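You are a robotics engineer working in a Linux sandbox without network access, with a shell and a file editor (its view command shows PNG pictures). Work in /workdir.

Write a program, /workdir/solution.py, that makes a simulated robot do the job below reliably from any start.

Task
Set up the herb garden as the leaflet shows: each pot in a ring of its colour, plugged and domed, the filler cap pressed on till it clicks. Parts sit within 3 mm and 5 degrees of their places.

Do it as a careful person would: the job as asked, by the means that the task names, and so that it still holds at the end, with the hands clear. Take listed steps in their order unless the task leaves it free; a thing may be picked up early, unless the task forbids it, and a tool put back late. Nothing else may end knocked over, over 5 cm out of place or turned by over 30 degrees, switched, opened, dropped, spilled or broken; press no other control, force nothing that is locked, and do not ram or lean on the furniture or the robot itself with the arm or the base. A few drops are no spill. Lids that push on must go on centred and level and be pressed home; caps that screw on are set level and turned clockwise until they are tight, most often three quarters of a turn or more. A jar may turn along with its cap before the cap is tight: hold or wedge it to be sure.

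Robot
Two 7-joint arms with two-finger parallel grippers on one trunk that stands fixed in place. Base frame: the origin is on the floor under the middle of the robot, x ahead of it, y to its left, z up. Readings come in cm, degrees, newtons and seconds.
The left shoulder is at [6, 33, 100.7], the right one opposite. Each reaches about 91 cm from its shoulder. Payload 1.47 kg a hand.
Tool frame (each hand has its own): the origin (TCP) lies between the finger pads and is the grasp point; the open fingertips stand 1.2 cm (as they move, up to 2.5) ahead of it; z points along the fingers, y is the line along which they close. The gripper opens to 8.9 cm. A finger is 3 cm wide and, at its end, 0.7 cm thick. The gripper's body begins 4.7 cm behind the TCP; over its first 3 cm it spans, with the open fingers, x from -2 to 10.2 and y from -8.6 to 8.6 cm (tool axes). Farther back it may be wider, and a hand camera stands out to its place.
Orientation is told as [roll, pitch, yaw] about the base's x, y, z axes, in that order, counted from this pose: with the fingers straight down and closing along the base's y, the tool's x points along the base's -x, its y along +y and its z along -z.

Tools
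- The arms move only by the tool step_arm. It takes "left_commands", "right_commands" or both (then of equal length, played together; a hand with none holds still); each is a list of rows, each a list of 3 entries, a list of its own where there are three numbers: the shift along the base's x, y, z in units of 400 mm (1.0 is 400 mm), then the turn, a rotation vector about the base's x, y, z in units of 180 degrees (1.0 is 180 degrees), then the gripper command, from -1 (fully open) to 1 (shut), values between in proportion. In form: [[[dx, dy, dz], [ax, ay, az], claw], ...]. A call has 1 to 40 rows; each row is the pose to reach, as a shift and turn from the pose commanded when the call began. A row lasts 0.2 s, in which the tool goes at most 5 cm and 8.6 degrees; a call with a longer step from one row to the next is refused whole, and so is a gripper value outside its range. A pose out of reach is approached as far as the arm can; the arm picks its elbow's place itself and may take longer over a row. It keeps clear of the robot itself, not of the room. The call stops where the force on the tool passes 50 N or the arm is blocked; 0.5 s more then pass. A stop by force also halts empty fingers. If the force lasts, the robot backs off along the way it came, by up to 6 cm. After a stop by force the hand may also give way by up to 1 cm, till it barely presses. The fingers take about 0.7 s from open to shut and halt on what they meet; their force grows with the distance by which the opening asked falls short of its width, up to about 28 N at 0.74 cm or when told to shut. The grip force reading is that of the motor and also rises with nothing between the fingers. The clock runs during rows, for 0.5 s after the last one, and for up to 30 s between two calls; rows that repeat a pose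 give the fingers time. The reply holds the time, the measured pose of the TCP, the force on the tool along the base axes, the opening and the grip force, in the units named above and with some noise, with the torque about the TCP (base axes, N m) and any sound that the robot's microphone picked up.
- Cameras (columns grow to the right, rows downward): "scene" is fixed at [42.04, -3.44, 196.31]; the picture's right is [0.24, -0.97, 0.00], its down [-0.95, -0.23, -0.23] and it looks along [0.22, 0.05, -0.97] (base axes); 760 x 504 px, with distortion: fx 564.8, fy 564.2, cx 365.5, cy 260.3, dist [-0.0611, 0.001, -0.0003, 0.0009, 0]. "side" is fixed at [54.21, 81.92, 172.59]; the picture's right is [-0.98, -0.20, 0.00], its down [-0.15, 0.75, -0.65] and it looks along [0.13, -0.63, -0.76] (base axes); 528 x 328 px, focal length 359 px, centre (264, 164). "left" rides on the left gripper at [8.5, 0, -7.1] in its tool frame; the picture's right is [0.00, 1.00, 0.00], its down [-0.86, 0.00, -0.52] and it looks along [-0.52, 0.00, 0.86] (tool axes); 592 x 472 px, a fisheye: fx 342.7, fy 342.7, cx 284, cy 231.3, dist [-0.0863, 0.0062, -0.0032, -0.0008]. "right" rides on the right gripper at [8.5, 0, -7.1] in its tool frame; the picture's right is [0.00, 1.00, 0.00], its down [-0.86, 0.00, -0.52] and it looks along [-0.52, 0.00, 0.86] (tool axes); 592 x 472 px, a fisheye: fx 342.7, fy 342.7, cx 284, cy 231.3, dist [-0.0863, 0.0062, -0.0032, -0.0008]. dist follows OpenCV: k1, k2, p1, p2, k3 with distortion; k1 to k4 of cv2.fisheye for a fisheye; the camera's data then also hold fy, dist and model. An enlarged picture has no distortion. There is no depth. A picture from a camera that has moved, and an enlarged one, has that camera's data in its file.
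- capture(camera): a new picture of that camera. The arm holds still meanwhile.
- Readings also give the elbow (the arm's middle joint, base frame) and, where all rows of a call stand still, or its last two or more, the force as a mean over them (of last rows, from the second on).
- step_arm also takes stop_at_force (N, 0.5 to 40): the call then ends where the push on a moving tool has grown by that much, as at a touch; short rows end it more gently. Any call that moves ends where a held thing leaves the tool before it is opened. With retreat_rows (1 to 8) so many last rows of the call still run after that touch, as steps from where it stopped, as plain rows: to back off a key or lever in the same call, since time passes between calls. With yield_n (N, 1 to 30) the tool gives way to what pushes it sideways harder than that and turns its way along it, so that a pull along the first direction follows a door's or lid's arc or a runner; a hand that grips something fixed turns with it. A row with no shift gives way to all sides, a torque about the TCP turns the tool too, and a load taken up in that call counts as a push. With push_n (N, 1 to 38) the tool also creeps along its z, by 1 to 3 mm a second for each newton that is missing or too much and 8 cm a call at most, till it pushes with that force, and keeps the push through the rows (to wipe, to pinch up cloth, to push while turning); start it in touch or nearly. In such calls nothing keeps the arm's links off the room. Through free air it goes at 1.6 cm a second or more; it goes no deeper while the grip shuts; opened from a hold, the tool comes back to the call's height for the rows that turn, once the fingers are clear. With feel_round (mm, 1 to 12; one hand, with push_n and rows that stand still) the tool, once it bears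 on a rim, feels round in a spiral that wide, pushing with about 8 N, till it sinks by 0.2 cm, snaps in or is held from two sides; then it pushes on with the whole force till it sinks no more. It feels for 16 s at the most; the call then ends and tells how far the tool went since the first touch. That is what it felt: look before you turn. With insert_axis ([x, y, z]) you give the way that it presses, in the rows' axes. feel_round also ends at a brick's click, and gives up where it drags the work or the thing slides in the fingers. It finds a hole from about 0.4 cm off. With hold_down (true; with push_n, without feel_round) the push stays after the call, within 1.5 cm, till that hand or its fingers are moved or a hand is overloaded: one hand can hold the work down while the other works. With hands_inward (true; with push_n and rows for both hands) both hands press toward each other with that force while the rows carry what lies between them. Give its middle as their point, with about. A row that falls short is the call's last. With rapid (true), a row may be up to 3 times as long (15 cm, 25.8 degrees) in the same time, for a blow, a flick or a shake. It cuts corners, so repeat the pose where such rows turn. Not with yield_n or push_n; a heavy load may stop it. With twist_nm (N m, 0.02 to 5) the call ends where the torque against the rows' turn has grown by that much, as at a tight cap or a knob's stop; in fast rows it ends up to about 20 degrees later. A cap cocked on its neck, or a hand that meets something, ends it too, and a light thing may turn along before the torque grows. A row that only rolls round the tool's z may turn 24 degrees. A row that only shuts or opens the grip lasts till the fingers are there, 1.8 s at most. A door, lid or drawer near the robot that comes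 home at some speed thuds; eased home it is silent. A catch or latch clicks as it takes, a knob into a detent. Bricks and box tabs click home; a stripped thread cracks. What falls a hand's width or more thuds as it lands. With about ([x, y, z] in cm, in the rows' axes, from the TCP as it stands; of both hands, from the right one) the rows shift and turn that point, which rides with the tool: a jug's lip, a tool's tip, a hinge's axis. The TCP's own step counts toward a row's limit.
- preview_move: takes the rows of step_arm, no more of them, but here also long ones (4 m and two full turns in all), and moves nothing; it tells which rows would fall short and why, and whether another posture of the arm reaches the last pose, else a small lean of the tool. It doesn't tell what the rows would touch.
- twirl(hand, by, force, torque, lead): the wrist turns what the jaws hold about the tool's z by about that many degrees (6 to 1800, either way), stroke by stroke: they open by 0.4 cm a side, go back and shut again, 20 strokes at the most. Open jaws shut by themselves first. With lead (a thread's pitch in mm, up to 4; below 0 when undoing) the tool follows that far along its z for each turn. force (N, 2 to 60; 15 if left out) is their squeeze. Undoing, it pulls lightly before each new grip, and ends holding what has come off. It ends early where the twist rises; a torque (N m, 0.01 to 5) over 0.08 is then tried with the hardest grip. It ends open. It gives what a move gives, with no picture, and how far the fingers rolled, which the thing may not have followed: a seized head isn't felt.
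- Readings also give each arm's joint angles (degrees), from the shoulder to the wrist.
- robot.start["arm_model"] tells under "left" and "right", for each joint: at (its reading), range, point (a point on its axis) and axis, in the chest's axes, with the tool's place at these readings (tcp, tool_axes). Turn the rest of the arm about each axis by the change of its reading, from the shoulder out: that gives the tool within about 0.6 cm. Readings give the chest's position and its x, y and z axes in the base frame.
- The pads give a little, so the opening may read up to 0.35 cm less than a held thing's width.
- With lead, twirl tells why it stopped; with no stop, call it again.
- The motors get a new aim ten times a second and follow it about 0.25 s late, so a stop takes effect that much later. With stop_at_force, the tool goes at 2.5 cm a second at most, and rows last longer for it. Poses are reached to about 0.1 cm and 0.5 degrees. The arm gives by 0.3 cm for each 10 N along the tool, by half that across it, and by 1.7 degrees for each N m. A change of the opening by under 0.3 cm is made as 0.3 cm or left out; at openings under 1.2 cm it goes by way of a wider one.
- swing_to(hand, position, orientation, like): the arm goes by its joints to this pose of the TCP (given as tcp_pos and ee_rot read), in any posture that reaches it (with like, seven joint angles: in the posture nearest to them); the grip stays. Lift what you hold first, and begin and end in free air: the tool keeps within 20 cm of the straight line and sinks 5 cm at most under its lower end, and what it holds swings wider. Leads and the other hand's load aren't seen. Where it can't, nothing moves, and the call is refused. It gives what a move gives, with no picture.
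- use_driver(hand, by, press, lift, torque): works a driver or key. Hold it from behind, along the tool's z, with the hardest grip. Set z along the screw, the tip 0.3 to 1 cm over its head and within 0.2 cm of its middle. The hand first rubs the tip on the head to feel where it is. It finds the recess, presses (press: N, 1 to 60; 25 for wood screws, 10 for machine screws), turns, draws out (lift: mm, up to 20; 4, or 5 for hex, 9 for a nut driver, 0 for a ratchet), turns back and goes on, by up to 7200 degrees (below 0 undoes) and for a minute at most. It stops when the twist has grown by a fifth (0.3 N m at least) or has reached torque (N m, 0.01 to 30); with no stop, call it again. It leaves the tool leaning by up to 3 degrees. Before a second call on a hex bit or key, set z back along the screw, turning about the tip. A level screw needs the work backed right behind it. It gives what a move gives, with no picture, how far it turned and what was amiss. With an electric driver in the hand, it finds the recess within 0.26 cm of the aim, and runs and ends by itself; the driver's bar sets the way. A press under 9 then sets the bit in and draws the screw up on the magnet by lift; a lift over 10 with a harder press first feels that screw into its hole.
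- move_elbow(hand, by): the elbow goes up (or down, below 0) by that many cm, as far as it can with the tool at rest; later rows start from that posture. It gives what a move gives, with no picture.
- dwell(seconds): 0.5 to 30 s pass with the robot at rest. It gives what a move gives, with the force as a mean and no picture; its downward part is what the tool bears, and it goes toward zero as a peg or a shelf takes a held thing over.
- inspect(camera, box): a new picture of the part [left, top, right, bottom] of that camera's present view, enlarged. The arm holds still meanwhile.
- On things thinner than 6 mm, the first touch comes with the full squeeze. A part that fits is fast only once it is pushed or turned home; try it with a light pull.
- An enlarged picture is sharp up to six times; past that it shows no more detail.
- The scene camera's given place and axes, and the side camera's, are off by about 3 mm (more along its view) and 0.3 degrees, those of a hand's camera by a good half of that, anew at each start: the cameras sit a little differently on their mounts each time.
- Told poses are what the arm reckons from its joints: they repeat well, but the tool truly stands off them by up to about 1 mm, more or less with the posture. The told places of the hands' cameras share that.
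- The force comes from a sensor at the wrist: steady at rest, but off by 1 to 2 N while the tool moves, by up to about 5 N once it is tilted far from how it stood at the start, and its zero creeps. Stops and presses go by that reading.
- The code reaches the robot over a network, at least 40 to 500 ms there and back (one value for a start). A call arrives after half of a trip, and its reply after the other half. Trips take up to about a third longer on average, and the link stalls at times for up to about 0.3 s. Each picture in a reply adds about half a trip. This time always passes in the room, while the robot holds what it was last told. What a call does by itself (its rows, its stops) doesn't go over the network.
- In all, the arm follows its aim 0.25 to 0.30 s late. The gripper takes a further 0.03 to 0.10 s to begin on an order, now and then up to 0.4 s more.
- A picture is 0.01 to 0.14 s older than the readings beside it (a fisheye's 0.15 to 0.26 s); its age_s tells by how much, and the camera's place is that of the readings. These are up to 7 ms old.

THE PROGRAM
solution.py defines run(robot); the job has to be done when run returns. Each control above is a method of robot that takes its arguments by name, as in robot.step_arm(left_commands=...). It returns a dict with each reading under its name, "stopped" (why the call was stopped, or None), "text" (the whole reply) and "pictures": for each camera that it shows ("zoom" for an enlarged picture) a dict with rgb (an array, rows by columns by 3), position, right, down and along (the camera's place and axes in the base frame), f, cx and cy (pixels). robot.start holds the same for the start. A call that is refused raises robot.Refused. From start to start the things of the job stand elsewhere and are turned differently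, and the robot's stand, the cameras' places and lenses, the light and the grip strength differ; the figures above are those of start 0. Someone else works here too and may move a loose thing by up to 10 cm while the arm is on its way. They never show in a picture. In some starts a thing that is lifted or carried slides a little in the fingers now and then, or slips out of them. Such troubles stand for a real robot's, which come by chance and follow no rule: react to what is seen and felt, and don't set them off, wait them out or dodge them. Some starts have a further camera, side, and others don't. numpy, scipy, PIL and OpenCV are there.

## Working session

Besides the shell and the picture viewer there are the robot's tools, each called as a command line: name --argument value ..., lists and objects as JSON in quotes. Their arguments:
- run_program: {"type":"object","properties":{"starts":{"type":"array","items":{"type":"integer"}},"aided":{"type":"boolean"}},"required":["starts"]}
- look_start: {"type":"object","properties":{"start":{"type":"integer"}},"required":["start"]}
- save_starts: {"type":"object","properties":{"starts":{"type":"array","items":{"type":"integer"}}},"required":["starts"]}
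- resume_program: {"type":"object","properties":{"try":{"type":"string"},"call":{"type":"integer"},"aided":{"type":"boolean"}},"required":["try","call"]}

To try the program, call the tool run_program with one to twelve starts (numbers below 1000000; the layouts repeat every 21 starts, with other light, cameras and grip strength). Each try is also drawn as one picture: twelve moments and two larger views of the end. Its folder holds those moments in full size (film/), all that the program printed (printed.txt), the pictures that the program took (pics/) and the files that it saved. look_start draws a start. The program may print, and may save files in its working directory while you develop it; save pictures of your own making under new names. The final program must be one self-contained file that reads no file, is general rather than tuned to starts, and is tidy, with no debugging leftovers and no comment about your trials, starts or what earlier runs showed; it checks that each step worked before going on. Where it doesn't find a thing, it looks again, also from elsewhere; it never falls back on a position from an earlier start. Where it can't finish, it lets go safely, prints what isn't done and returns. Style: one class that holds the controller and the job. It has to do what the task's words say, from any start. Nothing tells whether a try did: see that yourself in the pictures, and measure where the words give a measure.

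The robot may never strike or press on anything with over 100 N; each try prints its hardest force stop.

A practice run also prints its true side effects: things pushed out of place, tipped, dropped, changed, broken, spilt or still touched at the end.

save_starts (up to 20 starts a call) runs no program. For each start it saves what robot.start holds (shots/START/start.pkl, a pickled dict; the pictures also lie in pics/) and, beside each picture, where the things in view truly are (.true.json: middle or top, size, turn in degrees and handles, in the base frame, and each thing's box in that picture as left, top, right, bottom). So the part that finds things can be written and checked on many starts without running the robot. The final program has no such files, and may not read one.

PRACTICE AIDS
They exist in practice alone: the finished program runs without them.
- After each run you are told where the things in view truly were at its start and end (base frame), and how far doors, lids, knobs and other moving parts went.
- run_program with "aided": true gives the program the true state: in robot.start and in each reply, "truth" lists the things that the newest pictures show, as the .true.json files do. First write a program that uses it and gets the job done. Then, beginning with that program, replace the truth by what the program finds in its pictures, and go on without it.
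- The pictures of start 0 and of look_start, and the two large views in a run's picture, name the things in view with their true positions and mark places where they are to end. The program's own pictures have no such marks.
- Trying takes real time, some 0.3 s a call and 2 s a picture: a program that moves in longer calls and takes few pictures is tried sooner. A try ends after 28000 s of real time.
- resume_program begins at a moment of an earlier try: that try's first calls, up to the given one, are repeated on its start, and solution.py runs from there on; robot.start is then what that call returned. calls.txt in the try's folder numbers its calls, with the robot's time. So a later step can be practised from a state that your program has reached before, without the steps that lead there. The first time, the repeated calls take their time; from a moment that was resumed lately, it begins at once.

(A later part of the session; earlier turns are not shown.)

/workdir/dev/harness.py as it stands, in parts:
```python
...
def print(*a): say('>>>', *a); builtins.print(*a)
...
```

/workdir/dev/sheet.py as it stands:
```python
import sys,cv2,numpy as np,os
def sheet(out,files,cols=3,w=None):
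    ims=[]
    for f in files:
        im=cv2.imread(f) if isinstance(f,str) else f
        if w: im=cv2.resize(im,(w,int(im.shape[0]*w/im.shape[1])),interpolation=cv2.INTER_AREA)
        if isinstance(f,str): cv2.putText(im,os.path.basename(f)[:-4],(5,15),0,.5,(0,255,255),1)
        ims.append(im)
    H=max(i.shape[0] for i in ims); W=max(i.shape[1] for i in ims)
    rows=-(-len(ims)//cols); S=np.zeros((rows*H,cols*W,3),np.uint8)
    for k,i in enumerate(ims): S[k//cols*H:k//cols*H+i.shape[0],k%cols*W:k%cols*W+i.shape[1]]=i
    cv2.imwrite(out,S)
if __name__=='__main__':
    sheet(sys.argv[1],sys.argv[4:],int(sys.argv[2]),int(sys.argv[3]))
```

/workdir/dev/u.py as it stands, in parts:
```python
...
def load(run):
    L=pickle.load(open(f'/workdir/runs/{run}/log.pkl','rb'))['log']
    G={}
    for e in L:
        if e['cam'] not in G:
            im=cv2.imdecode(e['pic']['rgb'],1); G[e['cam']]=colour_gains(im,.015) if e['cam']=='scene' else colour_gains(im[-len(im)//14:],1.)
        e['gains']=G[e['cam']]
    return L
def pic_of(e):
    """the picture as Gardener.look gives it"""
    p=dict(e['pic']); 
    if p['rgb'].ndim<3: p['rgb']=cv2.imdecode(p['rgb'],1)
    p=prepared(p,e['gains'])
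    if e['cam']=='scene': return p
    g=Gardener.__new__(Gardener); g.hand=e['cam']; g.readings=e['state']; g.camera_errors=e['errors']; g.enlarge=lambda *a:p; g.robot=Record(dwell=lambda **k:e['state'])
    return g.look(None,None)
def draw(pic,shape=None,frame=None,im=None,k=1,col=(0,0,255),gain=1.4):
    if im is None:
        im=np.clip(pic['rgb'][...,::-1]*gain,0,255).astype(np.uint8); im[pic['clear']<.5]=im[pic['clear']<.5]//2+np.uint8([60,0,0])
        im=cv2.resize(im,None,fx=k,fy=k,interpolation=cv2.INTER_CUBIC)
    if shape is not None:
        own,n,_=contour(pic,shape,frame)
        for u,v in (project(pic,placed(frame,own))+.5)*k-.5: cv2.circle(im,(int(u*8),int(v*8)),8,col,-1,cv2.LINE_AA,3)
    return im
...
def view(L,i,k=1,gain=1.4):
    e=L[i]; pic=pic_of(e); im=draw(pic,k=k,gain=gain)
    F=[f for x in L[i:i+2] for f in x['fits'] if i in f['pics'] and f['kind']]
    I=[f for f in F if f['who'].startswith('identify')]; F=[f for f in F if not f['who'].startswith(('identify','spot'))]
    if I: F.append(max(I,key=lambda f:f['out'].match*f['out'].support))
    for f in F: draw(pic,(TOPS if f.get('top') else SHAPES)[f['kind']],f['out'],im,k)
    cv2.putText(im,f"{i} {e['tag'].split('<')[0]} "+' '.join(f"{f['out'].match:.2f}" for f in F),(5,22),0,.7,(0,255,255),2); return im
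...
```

View /workdir/v/a.png

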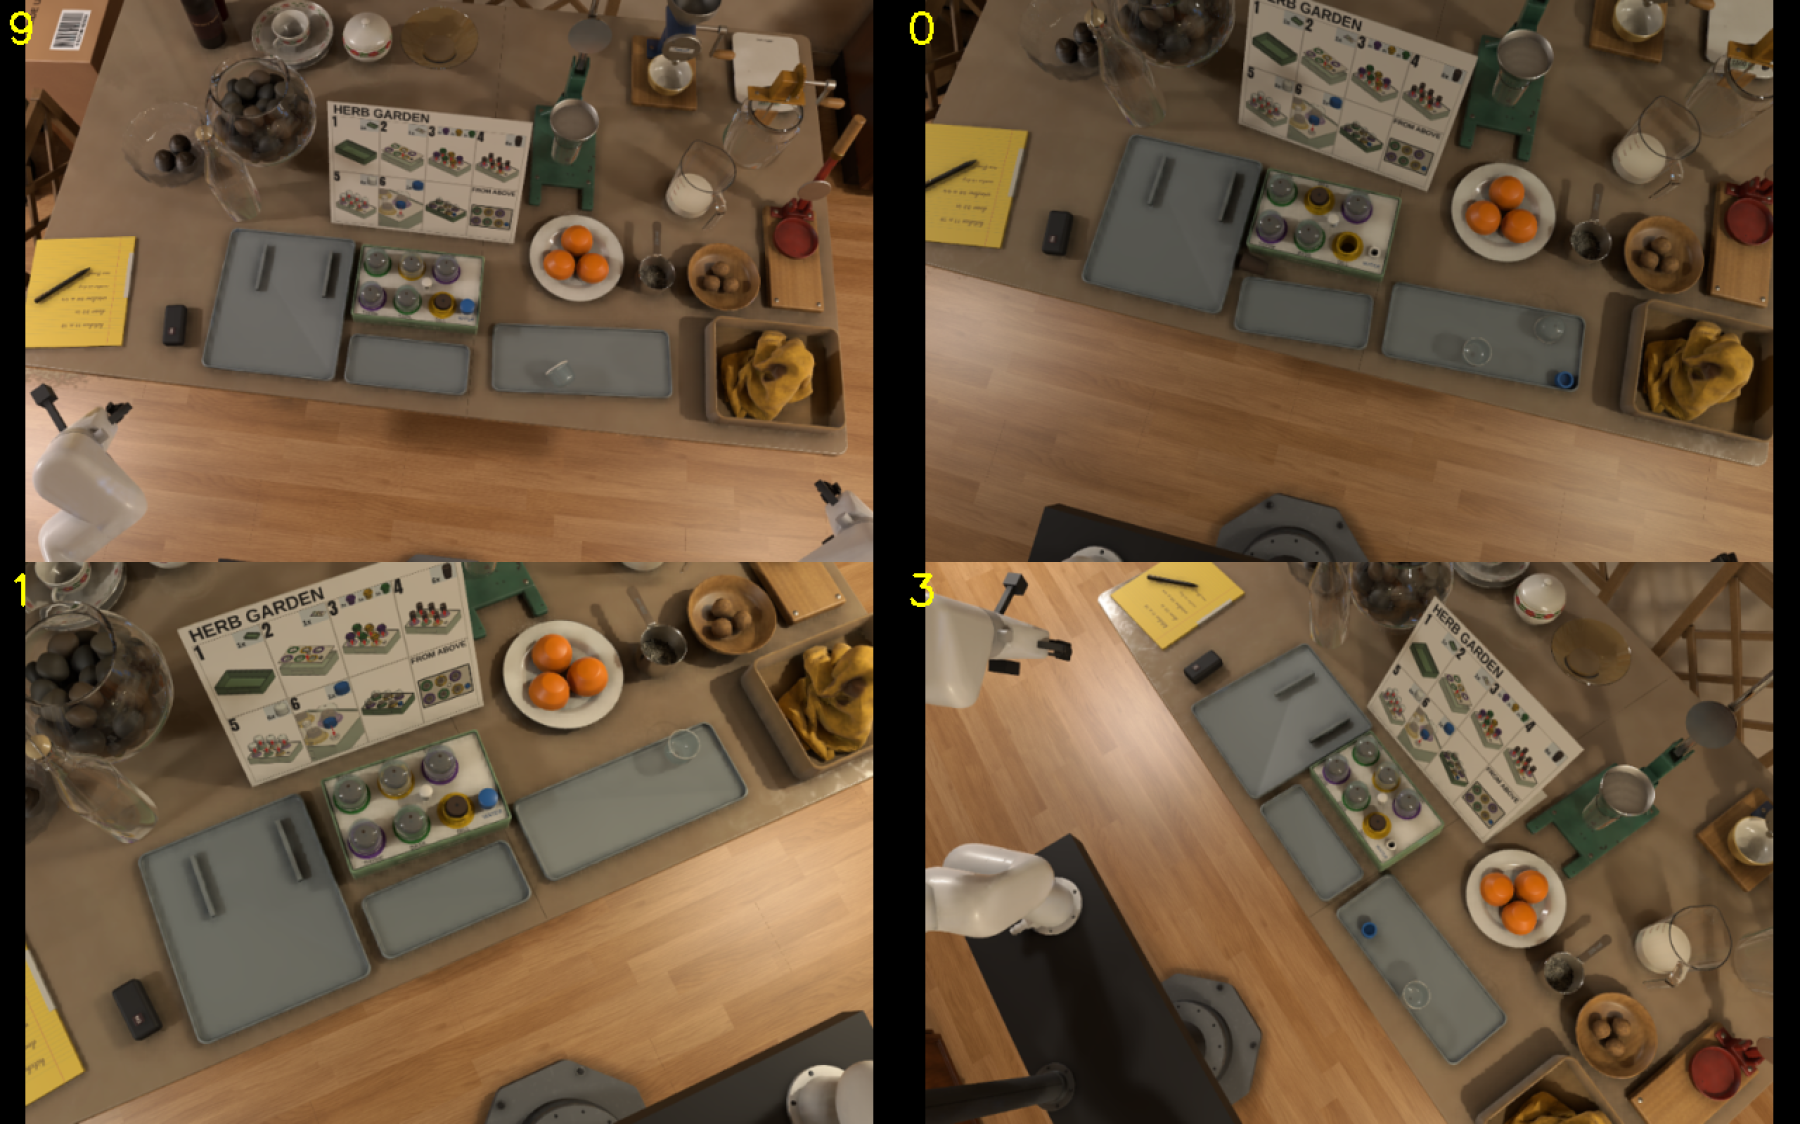

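```bash
cd /workdir && cat > dev/after.sh <<'E'
#!/bin/bash
# after.sh RUN 'pattern' N : compact log after a pattern
awk -v p="$2" '$0~p{f=1} f' /workdir/runs/$1/log.txt | grep -v -E 'overviews<|whole_scene|held|sits|look_from<|swing<|travel<|find_large<|garden m' | sed -E 's/ q \[[^]]*\]//; s/ +/ /g' | cut -c1-150 | head -${3:-60}
E
chmod +x dev/after.sh; dev/after.sh 016_start9 'TEST DROP dome' 400 | grep -v -E 'take<|insert<|lower|release<|refit|choose|fill \[' | tail -n +1 | head -75
```

```text
>>> TEST DROP dome [72.0, 18.0, 91.0]
>>> Looking again: the dome slipped out of the fingers.
== survey [34.1s] 
 pale dome [61.3, -30.8, 78.7] lean 0 q 0.63 
 pale dome [69.0, -35.6, 78.7] lean 0 q 0.62 
 pale dome [60.5, -20.0, 78.7] lean 0 q 0.59 
 pale dome [68.2, -24.9, 78.7] lean 0 q 0.58 
 pale dome [60.7, 4.7, 78.8] lean 179 q 0.71 
 blue cap [61.6, -38.6, 77.4] lean 0 q 0.96
 PIC 151 fill<attempt<fill_seats left
 PIC 152 fill<attempt<fill_seats left
== identify [0.0s] dome m 0.72 n 161 [60.48, -19.17, 76.29] lean 0.2 err [-0.01, 0.12] dz -0.11 truetilt 0
 fit measure<fill<attempt dome m 0.72 n 161 moved [-0.0, 0.0, -0.02] [0.0, 0.0, 0.0] err [-0.02, 0.13] dz -0.13 truetilt 0
 PIC 154 fill<attempt<fill_seats left

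 PIC 155 fill<attempt<fill_seats left
 PIC 156 fill<attempt<fill_seats left
== identify [0.0s] dome m 0.72 n 161 [68.21, -24.1, 76.27] lean 0.4 err [0.01, 0.08] dz -0.13 truetilt 0
 fit measure<fill<attempt dome m 0.72 n 161 moved [-0.0, 0.01, -0.01] [0.0, 0.0, 0.0] err [0.01, 0.09] dz -0.14 truetilt 0
 PIC 158 fill<attempt<fill_seats left

 PIC 159 fill<attempt<fill_seats left
 PIC 160 fill<attempt<fill_seats left
== identify [0.0s] dome m 0.75 n 168 [61.2, -29.95, 76.29] lean 0.4 true: none near
 fit measure<fill<attempt dome m 0.75 n 167 moved [-0.01, 0.01, -0.01] [0.0, 0.0, 0.0] true: none near
 PIC 162 fill<attempt<fill_seats left

 PIC 163 fill<attempt<fill_seats right
 PIC 164 fill<attempt<fill_seats right
== identify [0.1s] dome m 0.74 n 165 [68.92, -34.93, 76.5] lean 0.3 true: none near
 fit measure<fill<attempt dome m 0.74 n 165 moved [-0.0, 0.0, 0.0] [0.0, 0.0, 0.0] true: none near
 PIC 166 fill<attempt<fill_seats right

 PIC 167 fill<attempt<fill_seats right
 PIC 168 fill<attempt<fill_seats right
== identify [0.1s] dome m 0.34 n 76 [61.12, 5.61, 78.57] lean 5.3 err [0.04, 0.03] dz 2.17 truetilt 180
== identify [0.4s] dome m 0.83 n 186 [60.88, 5.51, 81.16] lean 179.5 err [-0.03, 0.02] dz 4.76 truetilt 180

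 PIC 169 fill<attempt<fill_seats right
 PIC 170 fill<attempt<fill_seats right
== identify [0.1s] dome m 0.10 n 23 [59.36, -17.81, 76.44] lean 2.1 err [-0.67, 1.21] dz 1.24 truetilt 91
== identify [0.3s] dome m 0.36 n 63 [61.87, -17.63, 78.98] lean 90.9 err [-0.01, 0.08] dz 3.78 truetilt 91
>>> Looking again: the dome isn't where it was seen.
== survey [43.0s] 
 pale dome [71.4, 0.8, 79.1] lean 92 q 0.47 
 blue cap [61.6, -38.6, 77.4] lean 0 q 0.95
 PIC 186 fill<attempt<fill_seats right
 PIC 187 fill<attempt<fill_seats right
== identify [0.1s] dome m 0.18 n 41 [72.05, 2.1, 80.66] lean 4.1 true: none near
== identify [0.5s] dome m 0.38 n 76 [70.97, -0.5, 81.22] lean 93.3 true: none near
>>> Looking again: the dome isn't where it was seen.
== survey [33.3s] 
 pale dome [55.3, 51.0, 79.5] lean 77 q 0.44 
 blue cap [61.6, -38.6, 77.4] lean 0 q 0.95
 PIC 203 fill<attempt<fill_seats left
 PIC 204 fill<attempt<fill_seats left
== identify [0.0s] dome m 0.00 n 0 
== identify [0.3s] dome m 0.18 n 32 [57.04, 57.0, 78.06] lean 98.8 true: none near
>>> Looking again: the dome isn't where it was seen.
== survey [32.5s] 
 pale dome [66.1, 5.4, 79.5] lean 74 q 0.41 
 blue cap [61.6, -38.6, 77.4] lean 0 q 0.95
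 PIC 220 fill<attempt<fill_seats left
 PIC 221 fill<attempt<fill_seats left
== identify [0.0s] dome m 0.00 n 0 
== identify [0.4s] dome m 0.30 n 53 [65.27, 3.88, 79.36] lean 86.1 true: none near
>>> Looking again: the dome isn't where it was seen.
== survey [51.3s] 
 pale dome [55.6, 20.9, 79.5] lean 77 q 0.41 
 blue cap [61.6, -38.6, 77.4] lean 0 q 0.95
 PIC 237 fill<attempt<fill_seats left
 PIC 238 fill<attempt<fill_seats left
== identify [0.1s] dome m 0.13 n 30 [56.79, 23.96, 76.43] lean 5.9 true: none near
== identify [0.5s] dome m 0.23 n 40 [57.16, 26.1, 78.52] lean 94.6 true: none near
>>> Looking again: the dome isn't where it was seen.
```

```bash
cd /workdir/dev && cat > a12.py <<'E'
from u import *
ims=[]
for a in sys.argv[3:]:
    run,ii=a.split(':'); L=load('016_start'+run)
    for i in ii.split(','): ims.append(view(L,int(i),k=1.5,gain=1.3))
    del L
sheet('/workdir/v/a.png',ims,int(sys.argv[1]),int(sys.argv[2]))
E
python3 a12.py 3 600 9:167,168,169,170,186,187
```

```text
(no output)
```

View /workdir/v/a.png

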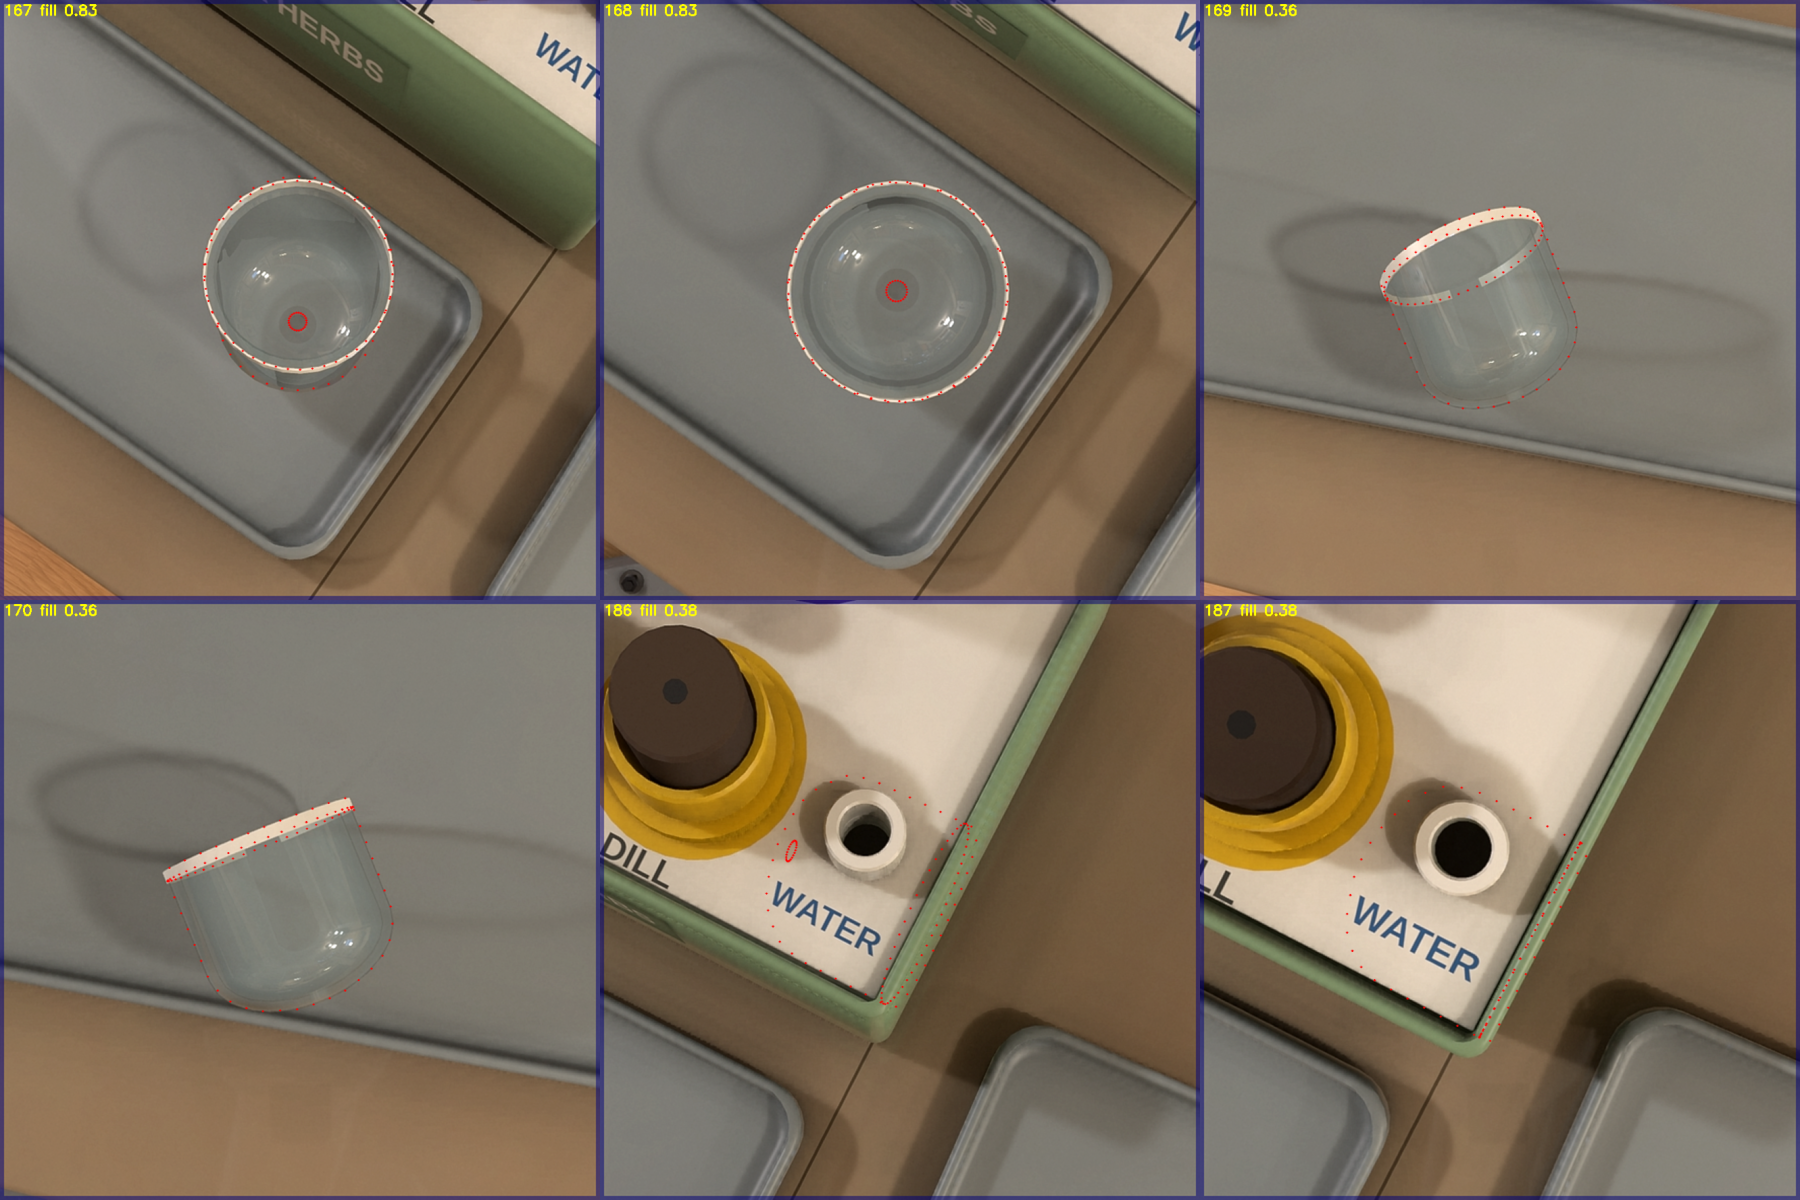

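```bash
cd /workdir && echo START0 CAP; dev/after.sh 016_start0 'TEST DROP cap' 300 | grep -E 'PIC|identify|choose|>>>|survey|lean' | head -50; echo START1 DOME;  dev/after.sh 016_start1 'TEST DROP dome' 400 | grep -v -E 'insert<|lower|release<|refit|fill \[|measure' | head -64
```

```text
START0 CAP
>>> TEST DROP cap [64.0, -33.0, 86.0]
>>> Looking again: the cap slipped out of the fingers.
== survey [79.3s] 
 brown plug [87.1, 7.7, 78.2] lean 88 q 0.19 
 pale dome [71.6, -38.3, 78.8] lean 0 q 0.54 
 pale dome [75.1, -3.5, 83.6] lean 91 q 0.48 
 blue cap [62.7, -43.2, 77.5] lean 0 q 0.95
 PIC 356 fill<attempt<fill_seats right
 PIC 357 fill<attempt<fill_seats right
== identify [0.0s] cap m 0.99 n 159 [62.64, -43.14, 76.54] lean 0.5 
== choose [0.5s] cap right cost 12.71 az/tilt [(-10, 20), (-10, 20)] to [64.1, -41.1, 76.4] lean 0
 PIC 358 fill<attempt<fill_seats right
 PIC 359 fill<attempt<fill_seats right
== identify [0.0s] cap m 0.98 n 157 [64.16, -41.19, 76.49] lean 1.3 
== choose [0.5s] cap right cost 12.47 az/tilt [(-10, 20), (-10, 20)] to [62.6, -43.1, 76.5] lean 0
 PIC 360 fill<attempt<fill_seats right
 PIC 361 fill<attempt<fill_seats right
== identify [0.0s] cap m 0.98 n 157 [62.56, -43.55, 76.51] lean 1.2 
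== choose [0.5s] cap right cost 12.27 az/tilt [(-10, 20), (-10, 20)] to [62.6, -43.1, 76.5] lean 0
 PIC 362 fill<attempt<fill_seats right
 PIC 363 fill<attempt<fill_seats right
== identify [0.0s] cap m 0.93 n 149 [62.71, -43.28, 76.49] lean 1.1 
== choose [0.5s] cap right cost 12.29 az/tilt [(-10, 20), (-10, 20)] to [62.6, -43.1, 76.5] lean 0
 PIC 364 fill<attempt<fill_seats right
 PIC 365 fill<attempt<fill_seats right
== identify [0.1s] cap m 0.99 n 158 [62.64, -43.33, 76.54] lean 0.4 
== choose [0.6s] cap right cost 12.09 az/tilt [(-10, 20), (-10, 20)] to [62.6, -43.1, 76.5] lean 0
 PIC 366 fill<attempt<fill_seats right
 PIC 367 fill<attempt<fill_seats right
== identify [0.0s] cap m 0.94 n 150 [62.77, -43.14, 76.47] lean 3.5 
== choose [0.5s] cap right cost 12.31 az/tilt [(-10, 20), (-10, 20)] to [62.6, -43.1, 76.5] lean 0
 PIC 368 fill<attempt<fill_seats right
 PIC 369 fill<attempt<fill_seats right
== identify [0.0s] cap m 0.97 n 156 [62.66, -43.17, 76.54] lean 0.4 
== choose [0.5s] cap right cost 12.12 az/tilt [(-10, 20), (-10, 20)] to [62.6, -43.1, 76.5] lean 0
 PIC 370 fill<attempt<fill_seats right
 PIC 371 fill<attempt<fill_seats right
== identify [0.0s] cap m 0.94 n 150 [62.8, -43.22, 76.47] lean 3.2 
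== choose [0.5s] cap right cost 12.26 az/tilt [(-10, 20), (-10, 20)] to [62.6, -43.1, 76.5] lean 0
>>> Not done: a plug isn't in its seat; a dome isn't in its seat; a dome isn't in its seat; a cap isn't in its seat; the cap hasn't clicked.
START1 DOME
>>> TEST DROP dome [67.0, -31.0, 91.0]
>>> Looking again: the dome slipped out of the fingers.
== survey [68.8s] 
 pale dome [65.5, 1.8, 84.1] lean 78 q 0.44 
 blue cap [59.0, -40.8, 77.4] lean 0 q 0.91
 PIC 210 fill<attempt<fill_seats left
 PIC 211 fill<attempt<fill_seats left
== identify [0.0s] dome m 0.00 n 0 
== identify [0.7s] dome m 0.37 n 74 [64.74, 1.95, 78.92] lean 92.2 true: none near
>>> Looking again: the dome isn't where it was seen.
== survey [63.8s] 
 pale dome [65.1, 22.2, 79.1] lean 92 q 0.44 
 blue cap [59.0, -40.8, 77.4] lean 0 q 0.90
 PIC 227 fill<attempt<fill_seats left
 PIC 228 fill<attempt<fill_seats left
== identify [0.1s] dome m 0.00 n 0 
== identify [0.6s] dome m 0.60 n 106 [62.8, 24.11, 78.85] lean 91.5 true: none near
== choose [4.3s] dome left cost 13.54 az/tilt [(-90, -22), (-40, 70)] to [59.0, -11.6, 76.5] lean 0
 take<fill<attempt l [62.52, 21.06, 80.36] w 6.55 0.0 F [0.3, 0.4, -1.0] t 1348.7 
 take<fill<attempt l [62.53, 21.05, 80.39] w 4.63 0.0 F [0.4, 0.5, -1.0] t 1350.4 
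 take<fill<attempt l [62.53, 21.05, 80.39] w 6.55 0.0 F [0.4, 0.4, -1.0] t 1352.2 
>>> Looking again: the fingers missed the dome.
== survey [64.6s] 
 pale dome [61.0, 19.5, 79.1] lean 91 q 0.44 
 blue cap [59.0, -40.8, 77.4] lean 0 q 0.91
 PIC 244 fill<attempt<fill_seats left
 PIC 245 fill<attempt<fill_seats left
== identify [0.1s] dome m 0.12 n 27 [62.39, 18.69, 76.88] lean 5.6 true: none near
== identify [0.5s] dome m 0.45 n 80 [61.51, 21.32, 79.11] lean 94.6 true: none near
== choose [4.8s] dome left cost 11.75 az/tilt [(-91, -35), (-40, 60)] to [59.0, -11.6, 76.5] lean 0
 take<fill<attempt l [61.27, 17.84, 80.32] w 6.6 0.0 F [0.4, 1.1, -1.8] t 1449.1 
 take<fill<attempt l [61.26, 17.83, 80.33] w 4.6 0.0 F [0.4, 1.1, -1.8] t 1451.0 
 take<fill<attempt l [61.26, 17.83, 80.33] w 6.6 0.0 F [0.4, 1.1, -1.9] t 1452.7 
>>> Looking again: the fingers missed the dome.
== survey [64.5s] 
 pale dome [65.5, 16.9, 84.1] lean 78 q 0.39 
 blue cap [59.0, -40.8, 77.4] lean 0 q 0.90
 PIC 261 fill<attempt<fill_seats left
 PIC 262 fill<attempt<fill_seats left
== identify [0.0s] dome m 0.20 n 46 [68.66, 18.36, 77.24] lean 3.0 true: none near
== identify [0.4s] dome m 0.47 n 82 [62.13, 20.98, 79.13] lean 94.1 true: none near
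== choose [3.6s] dome left cost 14.74 az/tilt [(-91, -34), (-40, 60)] to [59.0, -11.6, 76.5] lean 0
 take<fill<attempt l [61.89, 17.6, 80.37] w 6.6 0.0 F [0.4, 1.0, -1.7] t 1544.8 
 take<fill<attempt l [61.88, 17.6, 80.38] w 4.6 0.1 F [0.4, 1.2, -1.7] t 1546.4 
 take<fill<attempt l [61.88, 17.6, 80.38] w 6.6 0.0 F [0.3, 1.2, -1.7] t 1548.0 
>>> Looking again: the fingers missed the dome.
== survey [61.9s] 
 pale dome [69.2, 5.7, 79.6] lean 76 q 0.41 
 blue cap [59.0, -40.8, 77.4] lean 0 q 0.90
 PIC 278 fill<attempt<fill_seats left
 PIC 279 fill<attempt<fill_seats left
== identify [0.1s] dome m 0.82 n 161 [72.05, 9.37, 81.31] lean 0.1 err [-0.05, 0.07] dz 0.01 truetilt 0
>>> Looking again: the dome isn't where it was seen.
== survey [64.0s] 
 pale dome [57.3, 19.5, 79.1] lean 91 q 0.38 
 blue cap [59.0, -40.8, 77.4] lean 0 q 0.91
 PIC 295 fill<attempt<fill_seats left
 PIC 296 fill<attempt<fill_seats left
== identify [0.0s] dome m 0.00 n 0 
== identify [0.5s] dome m 0.41 n 72 [57.22, 23.98, 79.0] lean 96.2 true: none near
>>> Looking again: the dome isn't where it was seen.
== survey [60.6s] 
 pale dome [65.5, 12.0, 84.1] lean 78 q 0.39 
 blue cap [59.0, -40.8, 77.4] lean 0 q 0.91
```

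```bash
cd /workdir && for s in 9 0 1 3 4 11 12 15; do echo "--- $s"; grep -E 'TEST DROP|Looking again|identify.* (pot|plug|dome|cap) .*(lean (1[0-9]|[2-9][0-9]|1[0-9][0-9])\.|truetilt [1-9])|choose.*cost [1-9][0-9]' runs/016_start$s/log.txt | grep -v -E 'slipped|dome m 0.[0-4].*none near|dome isn' | sed -E 's/== //; s/\[[0-9.]*s\] //; s/>>> Looking again:/  !/; s/ +/ /g' | cut -c1-120 | uniq | grep -v 'choose cap right cost 12' | head -34; done
```

```text
--- 9
>>> TEST DROP deck [75.0, 12.0, 88.0]
>>> TEST DROP pot [80.0, 23.0, 89.0]
 ! the fingers missed the pot.
>>> TEST DROP plug [80.0, 15.0, 92.0]
>>> TEST DROP dome [72.0, 18.0, 91.0]
identify dome m 0.34 n 76 [61.12, 5.61, 78.57] lean 5.3 err [0.04, 0.03] dz 2.17 truetilt 180
identify dome m 0.83 n 186 [60.88, 5.51, 81.16] lean 179.5 err [-0.03, 0.02] dz 4.76 truetilt 180
choose dome right cost 21.12 az/tilt [(39, 60), (36, -30)] to [62.3, -17.9, 78.8] lean 90
identify dome m 0.10 n 23 [59.36, -17.81, 76.44] lean 2.1 err [-0.67, 1.21] dz 1.24 truetilt 91
identify dome m 0.36 n 63 [61.87, -17.63, 78.98] lean 90.9 err [-0.01, 0.08] dz 3.78 truetilt 91
--- 0
>>> TEST DROP pot [77.0, 18.0, 90.0]
identify pot m 0.39 n 104 [84.32, 2.9, 82.38] lean 19.9 true: none near
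 ! the pot isn't where it was seen.
identify pot m 0.24 n 62 [71.74, 33.9, 76.29] lean 10.0 err [0.08, 0.09] dz 1.79 truetilt 74
identify pot m 0.90 n 195 [73.12, 35.71, 78.0] lean 74.4 err [-0.1, -0.22] dz 3.50 truetilt 74
choose pot left cost 11.27 az/tilt [(61, 44), (40, -30)] to [63.1, 39.4, 76.4] lean 0
>>> TEST DROP plug [77.0, 18.0, 91.0]
identify plug m 0.25 n 48 [70.54, 21.42, 76.85] lean 5.2 err [0.37, 1.91] dz 1.35 truetilt 83
identify plug m 0.96 n 107 [70.09, 17.08, 77.47] lean 84.6 err [0.03, 0.15] dz 1.97 truetilt 83
choose plug left cost 22.18 az/tilt [(-100, 44), (60, -40)] to [65.2, 18.0, 76.3] lean 0
 ! the fingers met something on their way to the plug.
identify plug m 0.32 n 36 [63.53, 55.47, 77.66] lean 96.6 true: none near
 ! the plug isn't where it was seen.
identify plug m 0.36 n 40 [59.65, 21.92, 76.82] lean 92.0 true: none near
 ! the plug isn't where it was seen.
identify plug m 0.19 n 37 [70.5, 20.58, 76.17] lean 4.6 err [0.18, 0.88] dz 0.67 truetilt 83
identify plug m 0.92 n 103 [70.08, 17.07, 77.36] lean 83.8 err [0.02, 0.13] dz 1.86 truetilt 83
 ! there is no way to take the plug as it lies.
 ! the plug isn't where it was seen.
identify plug m 0.31 n 47 [68.68, 56.17, 76.72] lean 78.9 true: none near
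 ! the plug isn't where it was seen.
identify plug m 0.50 n 56 [89.21, -3.46, 77.03] lean 83.2 true: none near
 ! there is no way to take the plug as it lies.
identify plug m 0.29 n 44 [68.59, 56.4, 76.62] lean 80.5 true: none near
 ! the plug isn't where it was seen.
>>> TEST DROP dome [73.0, -8.0, 92.0]
choose dome right cost 10.65 az/tilt [(0, 30), (20, 30)] to [63.1, -11.6, 76.4] lean 0
choose dome right cost 10.07 az/tilt [(20, 30), (20, 30)] to [63.1, -11.6, 76.4] lean 0
choose cap right cost 15.26 az/tilt [(-10, 20), (0, 20)] to [64.0, -33.2, 76.4] lean 0
>>> TEST DROP cap [64.0, -33.0, 86.0]
--- 1
>>> TEST DROP deck [76.0, 15.0, 87.0]
>>> TEST DROP pot [67.0, 21.0, 91.0]
identify pot m 0.26 n 66 [60.88, 32.61, 76.2] lean 4.7 err [-0.12, 0.03] dz 1.60 truetilt 73
identify pot m 0.94 n 135 [59.16, 31.29, 78.08] lean 72.7 err [0.19, 0.21] dz 3.48 truetilt 73
choose pot left cost 10.62 az/tilt [(42, -23), (0, 50)] to [64.1, 29.2, 76.4] lean 0
>>> TEST DROP plug [68.0, 1.0, 92.0]
identify plug m 0.19 n 36 [81.22, -2.64, 80.87] lean 11.6 true: none near
identify plug m 0.37 n 41 [86.19, 1.51, 84.71] lean 88.6 true: none near
 ! the plug isn't where it was seen.
identify plug m 0.42 n 57 [71.74, 22.49, 78.11] lean 92.9 true: none near
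 ! the plug isn't where it was seen.
identify plug m 0.40 n 44 [76.22, 22.37, 79.31] lean 88.2 true: none near
 ! the plug isn't where it was seen.
identify plug m 0.90 n 101 [60.37, -2.53, 77.78] lean 82.8 true: none near
choose plug right cost 11.08 az/tilt [(3, 63), (60, -20)] to [57.3, -1.5, 76.3] lean 0
>>> TEST DROP dome [67.0, -31.0, 91.0]
identify dome m 0.60 n 106 [62.8, 24.11, 78.85] lean 91.5 true: none near
choose dome left cost 13.54 az/tilt [(-90, -22), (-40, 70)] to [59.0, -11.6, 76.5] lean 0
 ! the fingers missed the dome.
choose dome left cost 11.75 az/tilt [(-91, -35), (-40, 60)] to [59.0, -11.6, 76.5] lean 0
 ! the fingers missed the dome.
choose dome left cost 14.74 az/tilt [(-91, -34), (-40, 60)] to [59.0, -11.6, 76.5] lean 0
 ! the fingers missed the dome.
identify dome m 0.53 n 93 [59.01, 21.52, 78.98] lean 88.5 true: none near
choose dome left cost 11.74 az/tilt [(-90, -28), (-40, 60)] to [59.0, -11.6, 76.5] lean 0
 ! the fingers missed the dome.
>>> TEST DROP cap [69.0, -8.0, 88.0]
identify cap m 0.94 n 105 [66.95, -12.94, 77.92] lean 88.7 
choose cap right cost 16.11 az/tilt [(-33, 69), (-10, -20)] to [59.0, -41.2, 76.4] lean 0
--- 3
>>> TEST DROP pot [73.0, 23.0, 91.0]
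 ! the fingers missed the plug.
>>> TEST DROP plug [69.0, 20.0, 91.0]
>>> TEST DROP dome [73.0, -4.0, 91.0]
>>> TEST DROP cap [68.0, -10.0, 89.0]
identify cap m 0.84 n 94 [66.29, -13.9, 77.95] lean 87.7 
choose cap right cost 17.46 az/tilt [(70, -18), (20, 70)] to [59.1, -9.6, 76.4] lean 0
 ! the cap doesn't go in.
 ! no cap can be found.
--- 4
>>> TEST DROP pot [76.0, 27.0, 90.0]
identify pot m 0.26 n 66 [75.58, 34.4, 76.38] lean 9.1 err [-0.04, 0.0] dz 1.28 truetilt 73
identify pot m 0.99 n 134 [75.72, 36.02, 77.97] lean 73.0 err [-0.11, -0.36] dz 2.87 truetilt 73
choose pot left cost 11.18 az/tilt [(-90, -12), (10, 60)] to [70.1, 43.0, 76.4] lean 0
>>> TEST DROP plug [77.0, 23.0, 91.0]
identify plug m 0.27 n 52 [77.78, 20.8, 80.18] lean 8.5 err [0.2, 1.24] dz -0.42 truetilt 118
identify plug m 0.84 n 134 [77.3, 21.55, 84.51] lean 115.9 err [0.03, -0.09] dz 3.91 truetilt 118
choose plug left cost 22.55 az/tilt [(-93, 14), (91, 40)] to [67.1, 20.9, 77.9] lean 90
identify plug m 0.25 n 48 [67.05, 24.31, 75.87] lean 1.7 err [-0.02, 1.04] dz -0.13 truetilt 90
identify plug m 0.97 n 109 [67.03, 20.77, 78.01] lean 89.5 err [-0.01, 0.07] dz 2.01 truetilt 90
choose plug left cost 11.08 az/tilt [(91, -20), (-10, 70)] to [67.1, 23.5, 76.2] lean 0
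>>> TEST DROP dome [85.0, 15.0, 91.0]
--- 11
>>> TEST DROP deck [76.0, 25.0, 88.0]
 ! the fingers met something on their way to the pot.
>>> TEST DROP pot [80.0, 13.0, 92.0]
identify pot m 0.48 n 124 [75.96, 20.37, 81.35] lean 9.5 err [-0.27, 0.22] dz 1.15 truetilt 42
identify pot m 0.51 n 137 [77.31, 19.71, 81.97] lean 38.8 err [-0.12, 0.17] dz 1.77 truetilt 42
choose pot left cost 10.99 az/tilt [(-40, 2), (10, 0)] to [65.2, 39.0, 76.4] lean 0
>>> TEST DROP plug [73.0, 13.0, 92.0]
--- 12
>>> TEST DROP deck [81.0, 20.0, 88.0]
>>> TEST DROP pot [75.0, 11.0, 91.0]
identify pot m 0.30 n 77 [77.52, 6.99, 81.45] lean 10.8 true: none near
identify pot m 0.37 n 98 [76.74, 8.06, 81.59] lean 20.1 true: none near
 ! the pot isn't where it was seen.
identify pot m 0.55 n 145 [84.65, 16.21, 79.03] lean 16.6 true: none near
 ! the pot isn't where it was seen.
identify pot m 0.57 n 150 [84.76, 16.25, 79.04] lean 16.2 true: none near
 ! the pot isn't where it was seen.
identify pot m 0.29 n 76 [77.34, 7.03, 81.45] lean 10.2 true: none near
identify pot m 0.35 n 93 [76.69, 7.78, 81.6] lean 17.7 true: none near
 ! the pot isn't where it was seen.
identify pot m 0.26 n 67 [67.63, 20.02, 76.32] lean 5.8 err [-0.16, 0.47] dz 0.92 truetilt 91
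identify pot m 0.89 n 128 [69.64, 20.24, 79.04] lean 91.0 err [-0.33, 0.04] dz 3.64 truetilt 91
 ! there is no way to take the pot as it lies.
identify pot m 0.26 n 69 [67.11, 20.35, 76.37] lean 9.9 err [-0.27, 0.58] dz 0.97 truetilt 91
identify pot m 0.89 n 128 [69.65, 20.25, 79.04] lean 90.9 err [-0.32, 0.05] dz 3.64 truetilt 91
 ! there is no way to take the pot as it lies.
identify pot m 0.32 n 81 [77.51, 6.97, 81.44] lean 10.7 true: none near
identify pot m 0.35 n 91 [78.16, 7.0, 81.55] lean 16.9 true: none near
 ! the pot isn't where it was seen.
identify pot m 0.28 n 73 [67.68, 20.3, 76.15] lean 10.7 err [-0.11, 0.47] dz 0.75 truetilt 91
identify pot m 0.88 n 127 [69.65, 20.23, 78.92] lean 90.5 err [-0.32, 0.04] dz 3.52 truetilt 91
 ! there is no way to take the pot as it lies.
 ! there is no way to take the plug as it lies.
>>> TEST DROP plug [77.0, 22.0, 91.0]
--- 15
>>> TEST DROP pot [73.0, 30.0, 90.0]
identify pot m 0.27 n 71 [68.45, 42.43, 76.23] lean 9.0 err [-0.07, 0.04] dz 0.83 truetilt 73
identify pot m 0.89 n 123 [69.58, 40.45, 78.02] lean 73.5 err [-0.13, 0.41] dz 2.62 truetilt 73
choose pot left cost 10.99 az/tilt [(-70, 63), (0, -10)] to [69.2, 35.1, 76.4] lean 0
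>>> TEST DROP plug [70.0, 1.0, 92.0]
>>> TEST DROP dome [82.0, 14.0, 90.0]
 ! the dome doesn't go in.
```

```bash
cd /workdir
cd dev; cat > a13.py <<'E'
from u import *
def surveys(L):
    S=[]
    for i,e in enumerate(L):
        if e['cam']=='scene' and e['tag'].startswith('overviews<survey'):
            if not S or len(S[-1])==10: S.append([])
            S[-1].append(i)
    return S
if __name__=='__main__':
  ims=[]
  for run,k,tiles in (('9',-1,(1,2,7)),('0',-1,(1,3,7))):
    L=load('016_start'+run); S=surveys(L); print(len(S))
    for t in tiles:
        a,b=pic_of(L[S[0][t]]),pic_of(L[S[k][t]])
        d=np.abs(a['soft']-b['soft']).max(2)/(a['soft'].mean(2)+25); print(a['rgb'].shape,np.percentile(d,[10,50,75,90]).round(3), np.median(b['soft']/(a['soft']+1e-3)))
        ims+=[draw(b),cv2.cvtColor(np.clip(d*255/.2,0,255).astype(np.uint8),cv2.COLOR_GRAY2BGR)]
    del L
  sheet('/workdir/v/a.png',ims,4,450)
E
python3 a13.py
```

```text
16
(505, 760, 3) [0.104 0.333 0.573 0.777] 0.93359596
(505, 760, 3) [0.116 0.435 0.691 0.993] 1.1258227Traceback (most recent call last):
  File "/workdir/dev/a13.py", line 14, in <module>
    a,b=pic_of(L[S[0][t]]),pic_of(L[S[k][t]])
                                    ~~~~^^^
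IndexError: list index out of range
```

View /workdir/v/a.png

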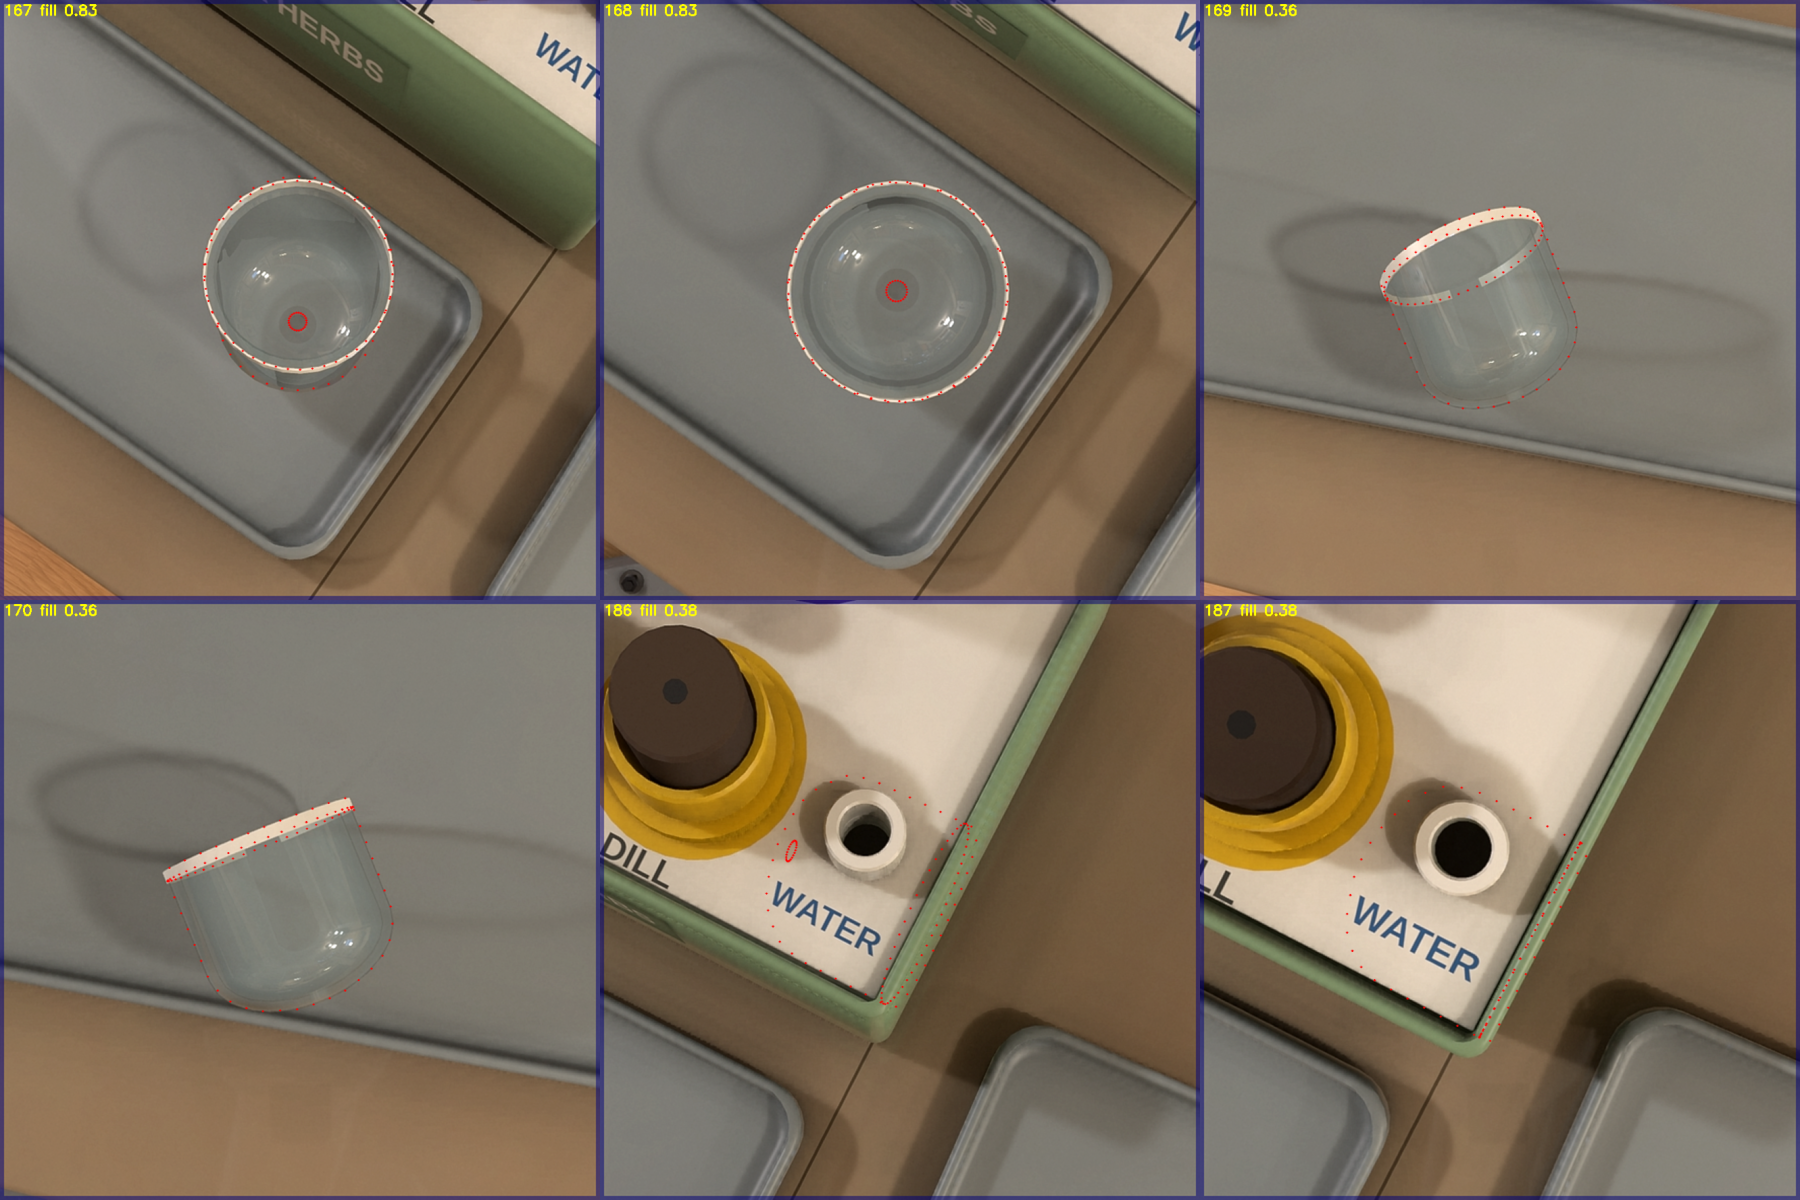

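```bash
cd /workdir/dev; sed -i 's/len(S\[-1\])==10/len(S[-1])==12/; s/(1,2,7)/(1,2,9)/; s/(1,3,7)/(1,3,8)/' a13.py; python3 a13.py
```

```text
13
(505, 760, 3) [0.005 0.015 0.03  0.102] 1.0048579
(505, 760, 3) [0.007 0.024 0.148 0.427] 1.012078
(505, 760, 3) [0.005 0.016 0.069 0.382] 0.9965465
15
(505, 760, 3) [0.003 0.008 0.019 0.118] 1.0025465
(505, 760, 3) [0.004 0.019 0.37  0.974] 1.0080757
(505, 760, 3) [0.004 0.011 0.107 0.416] 1.0002134
```

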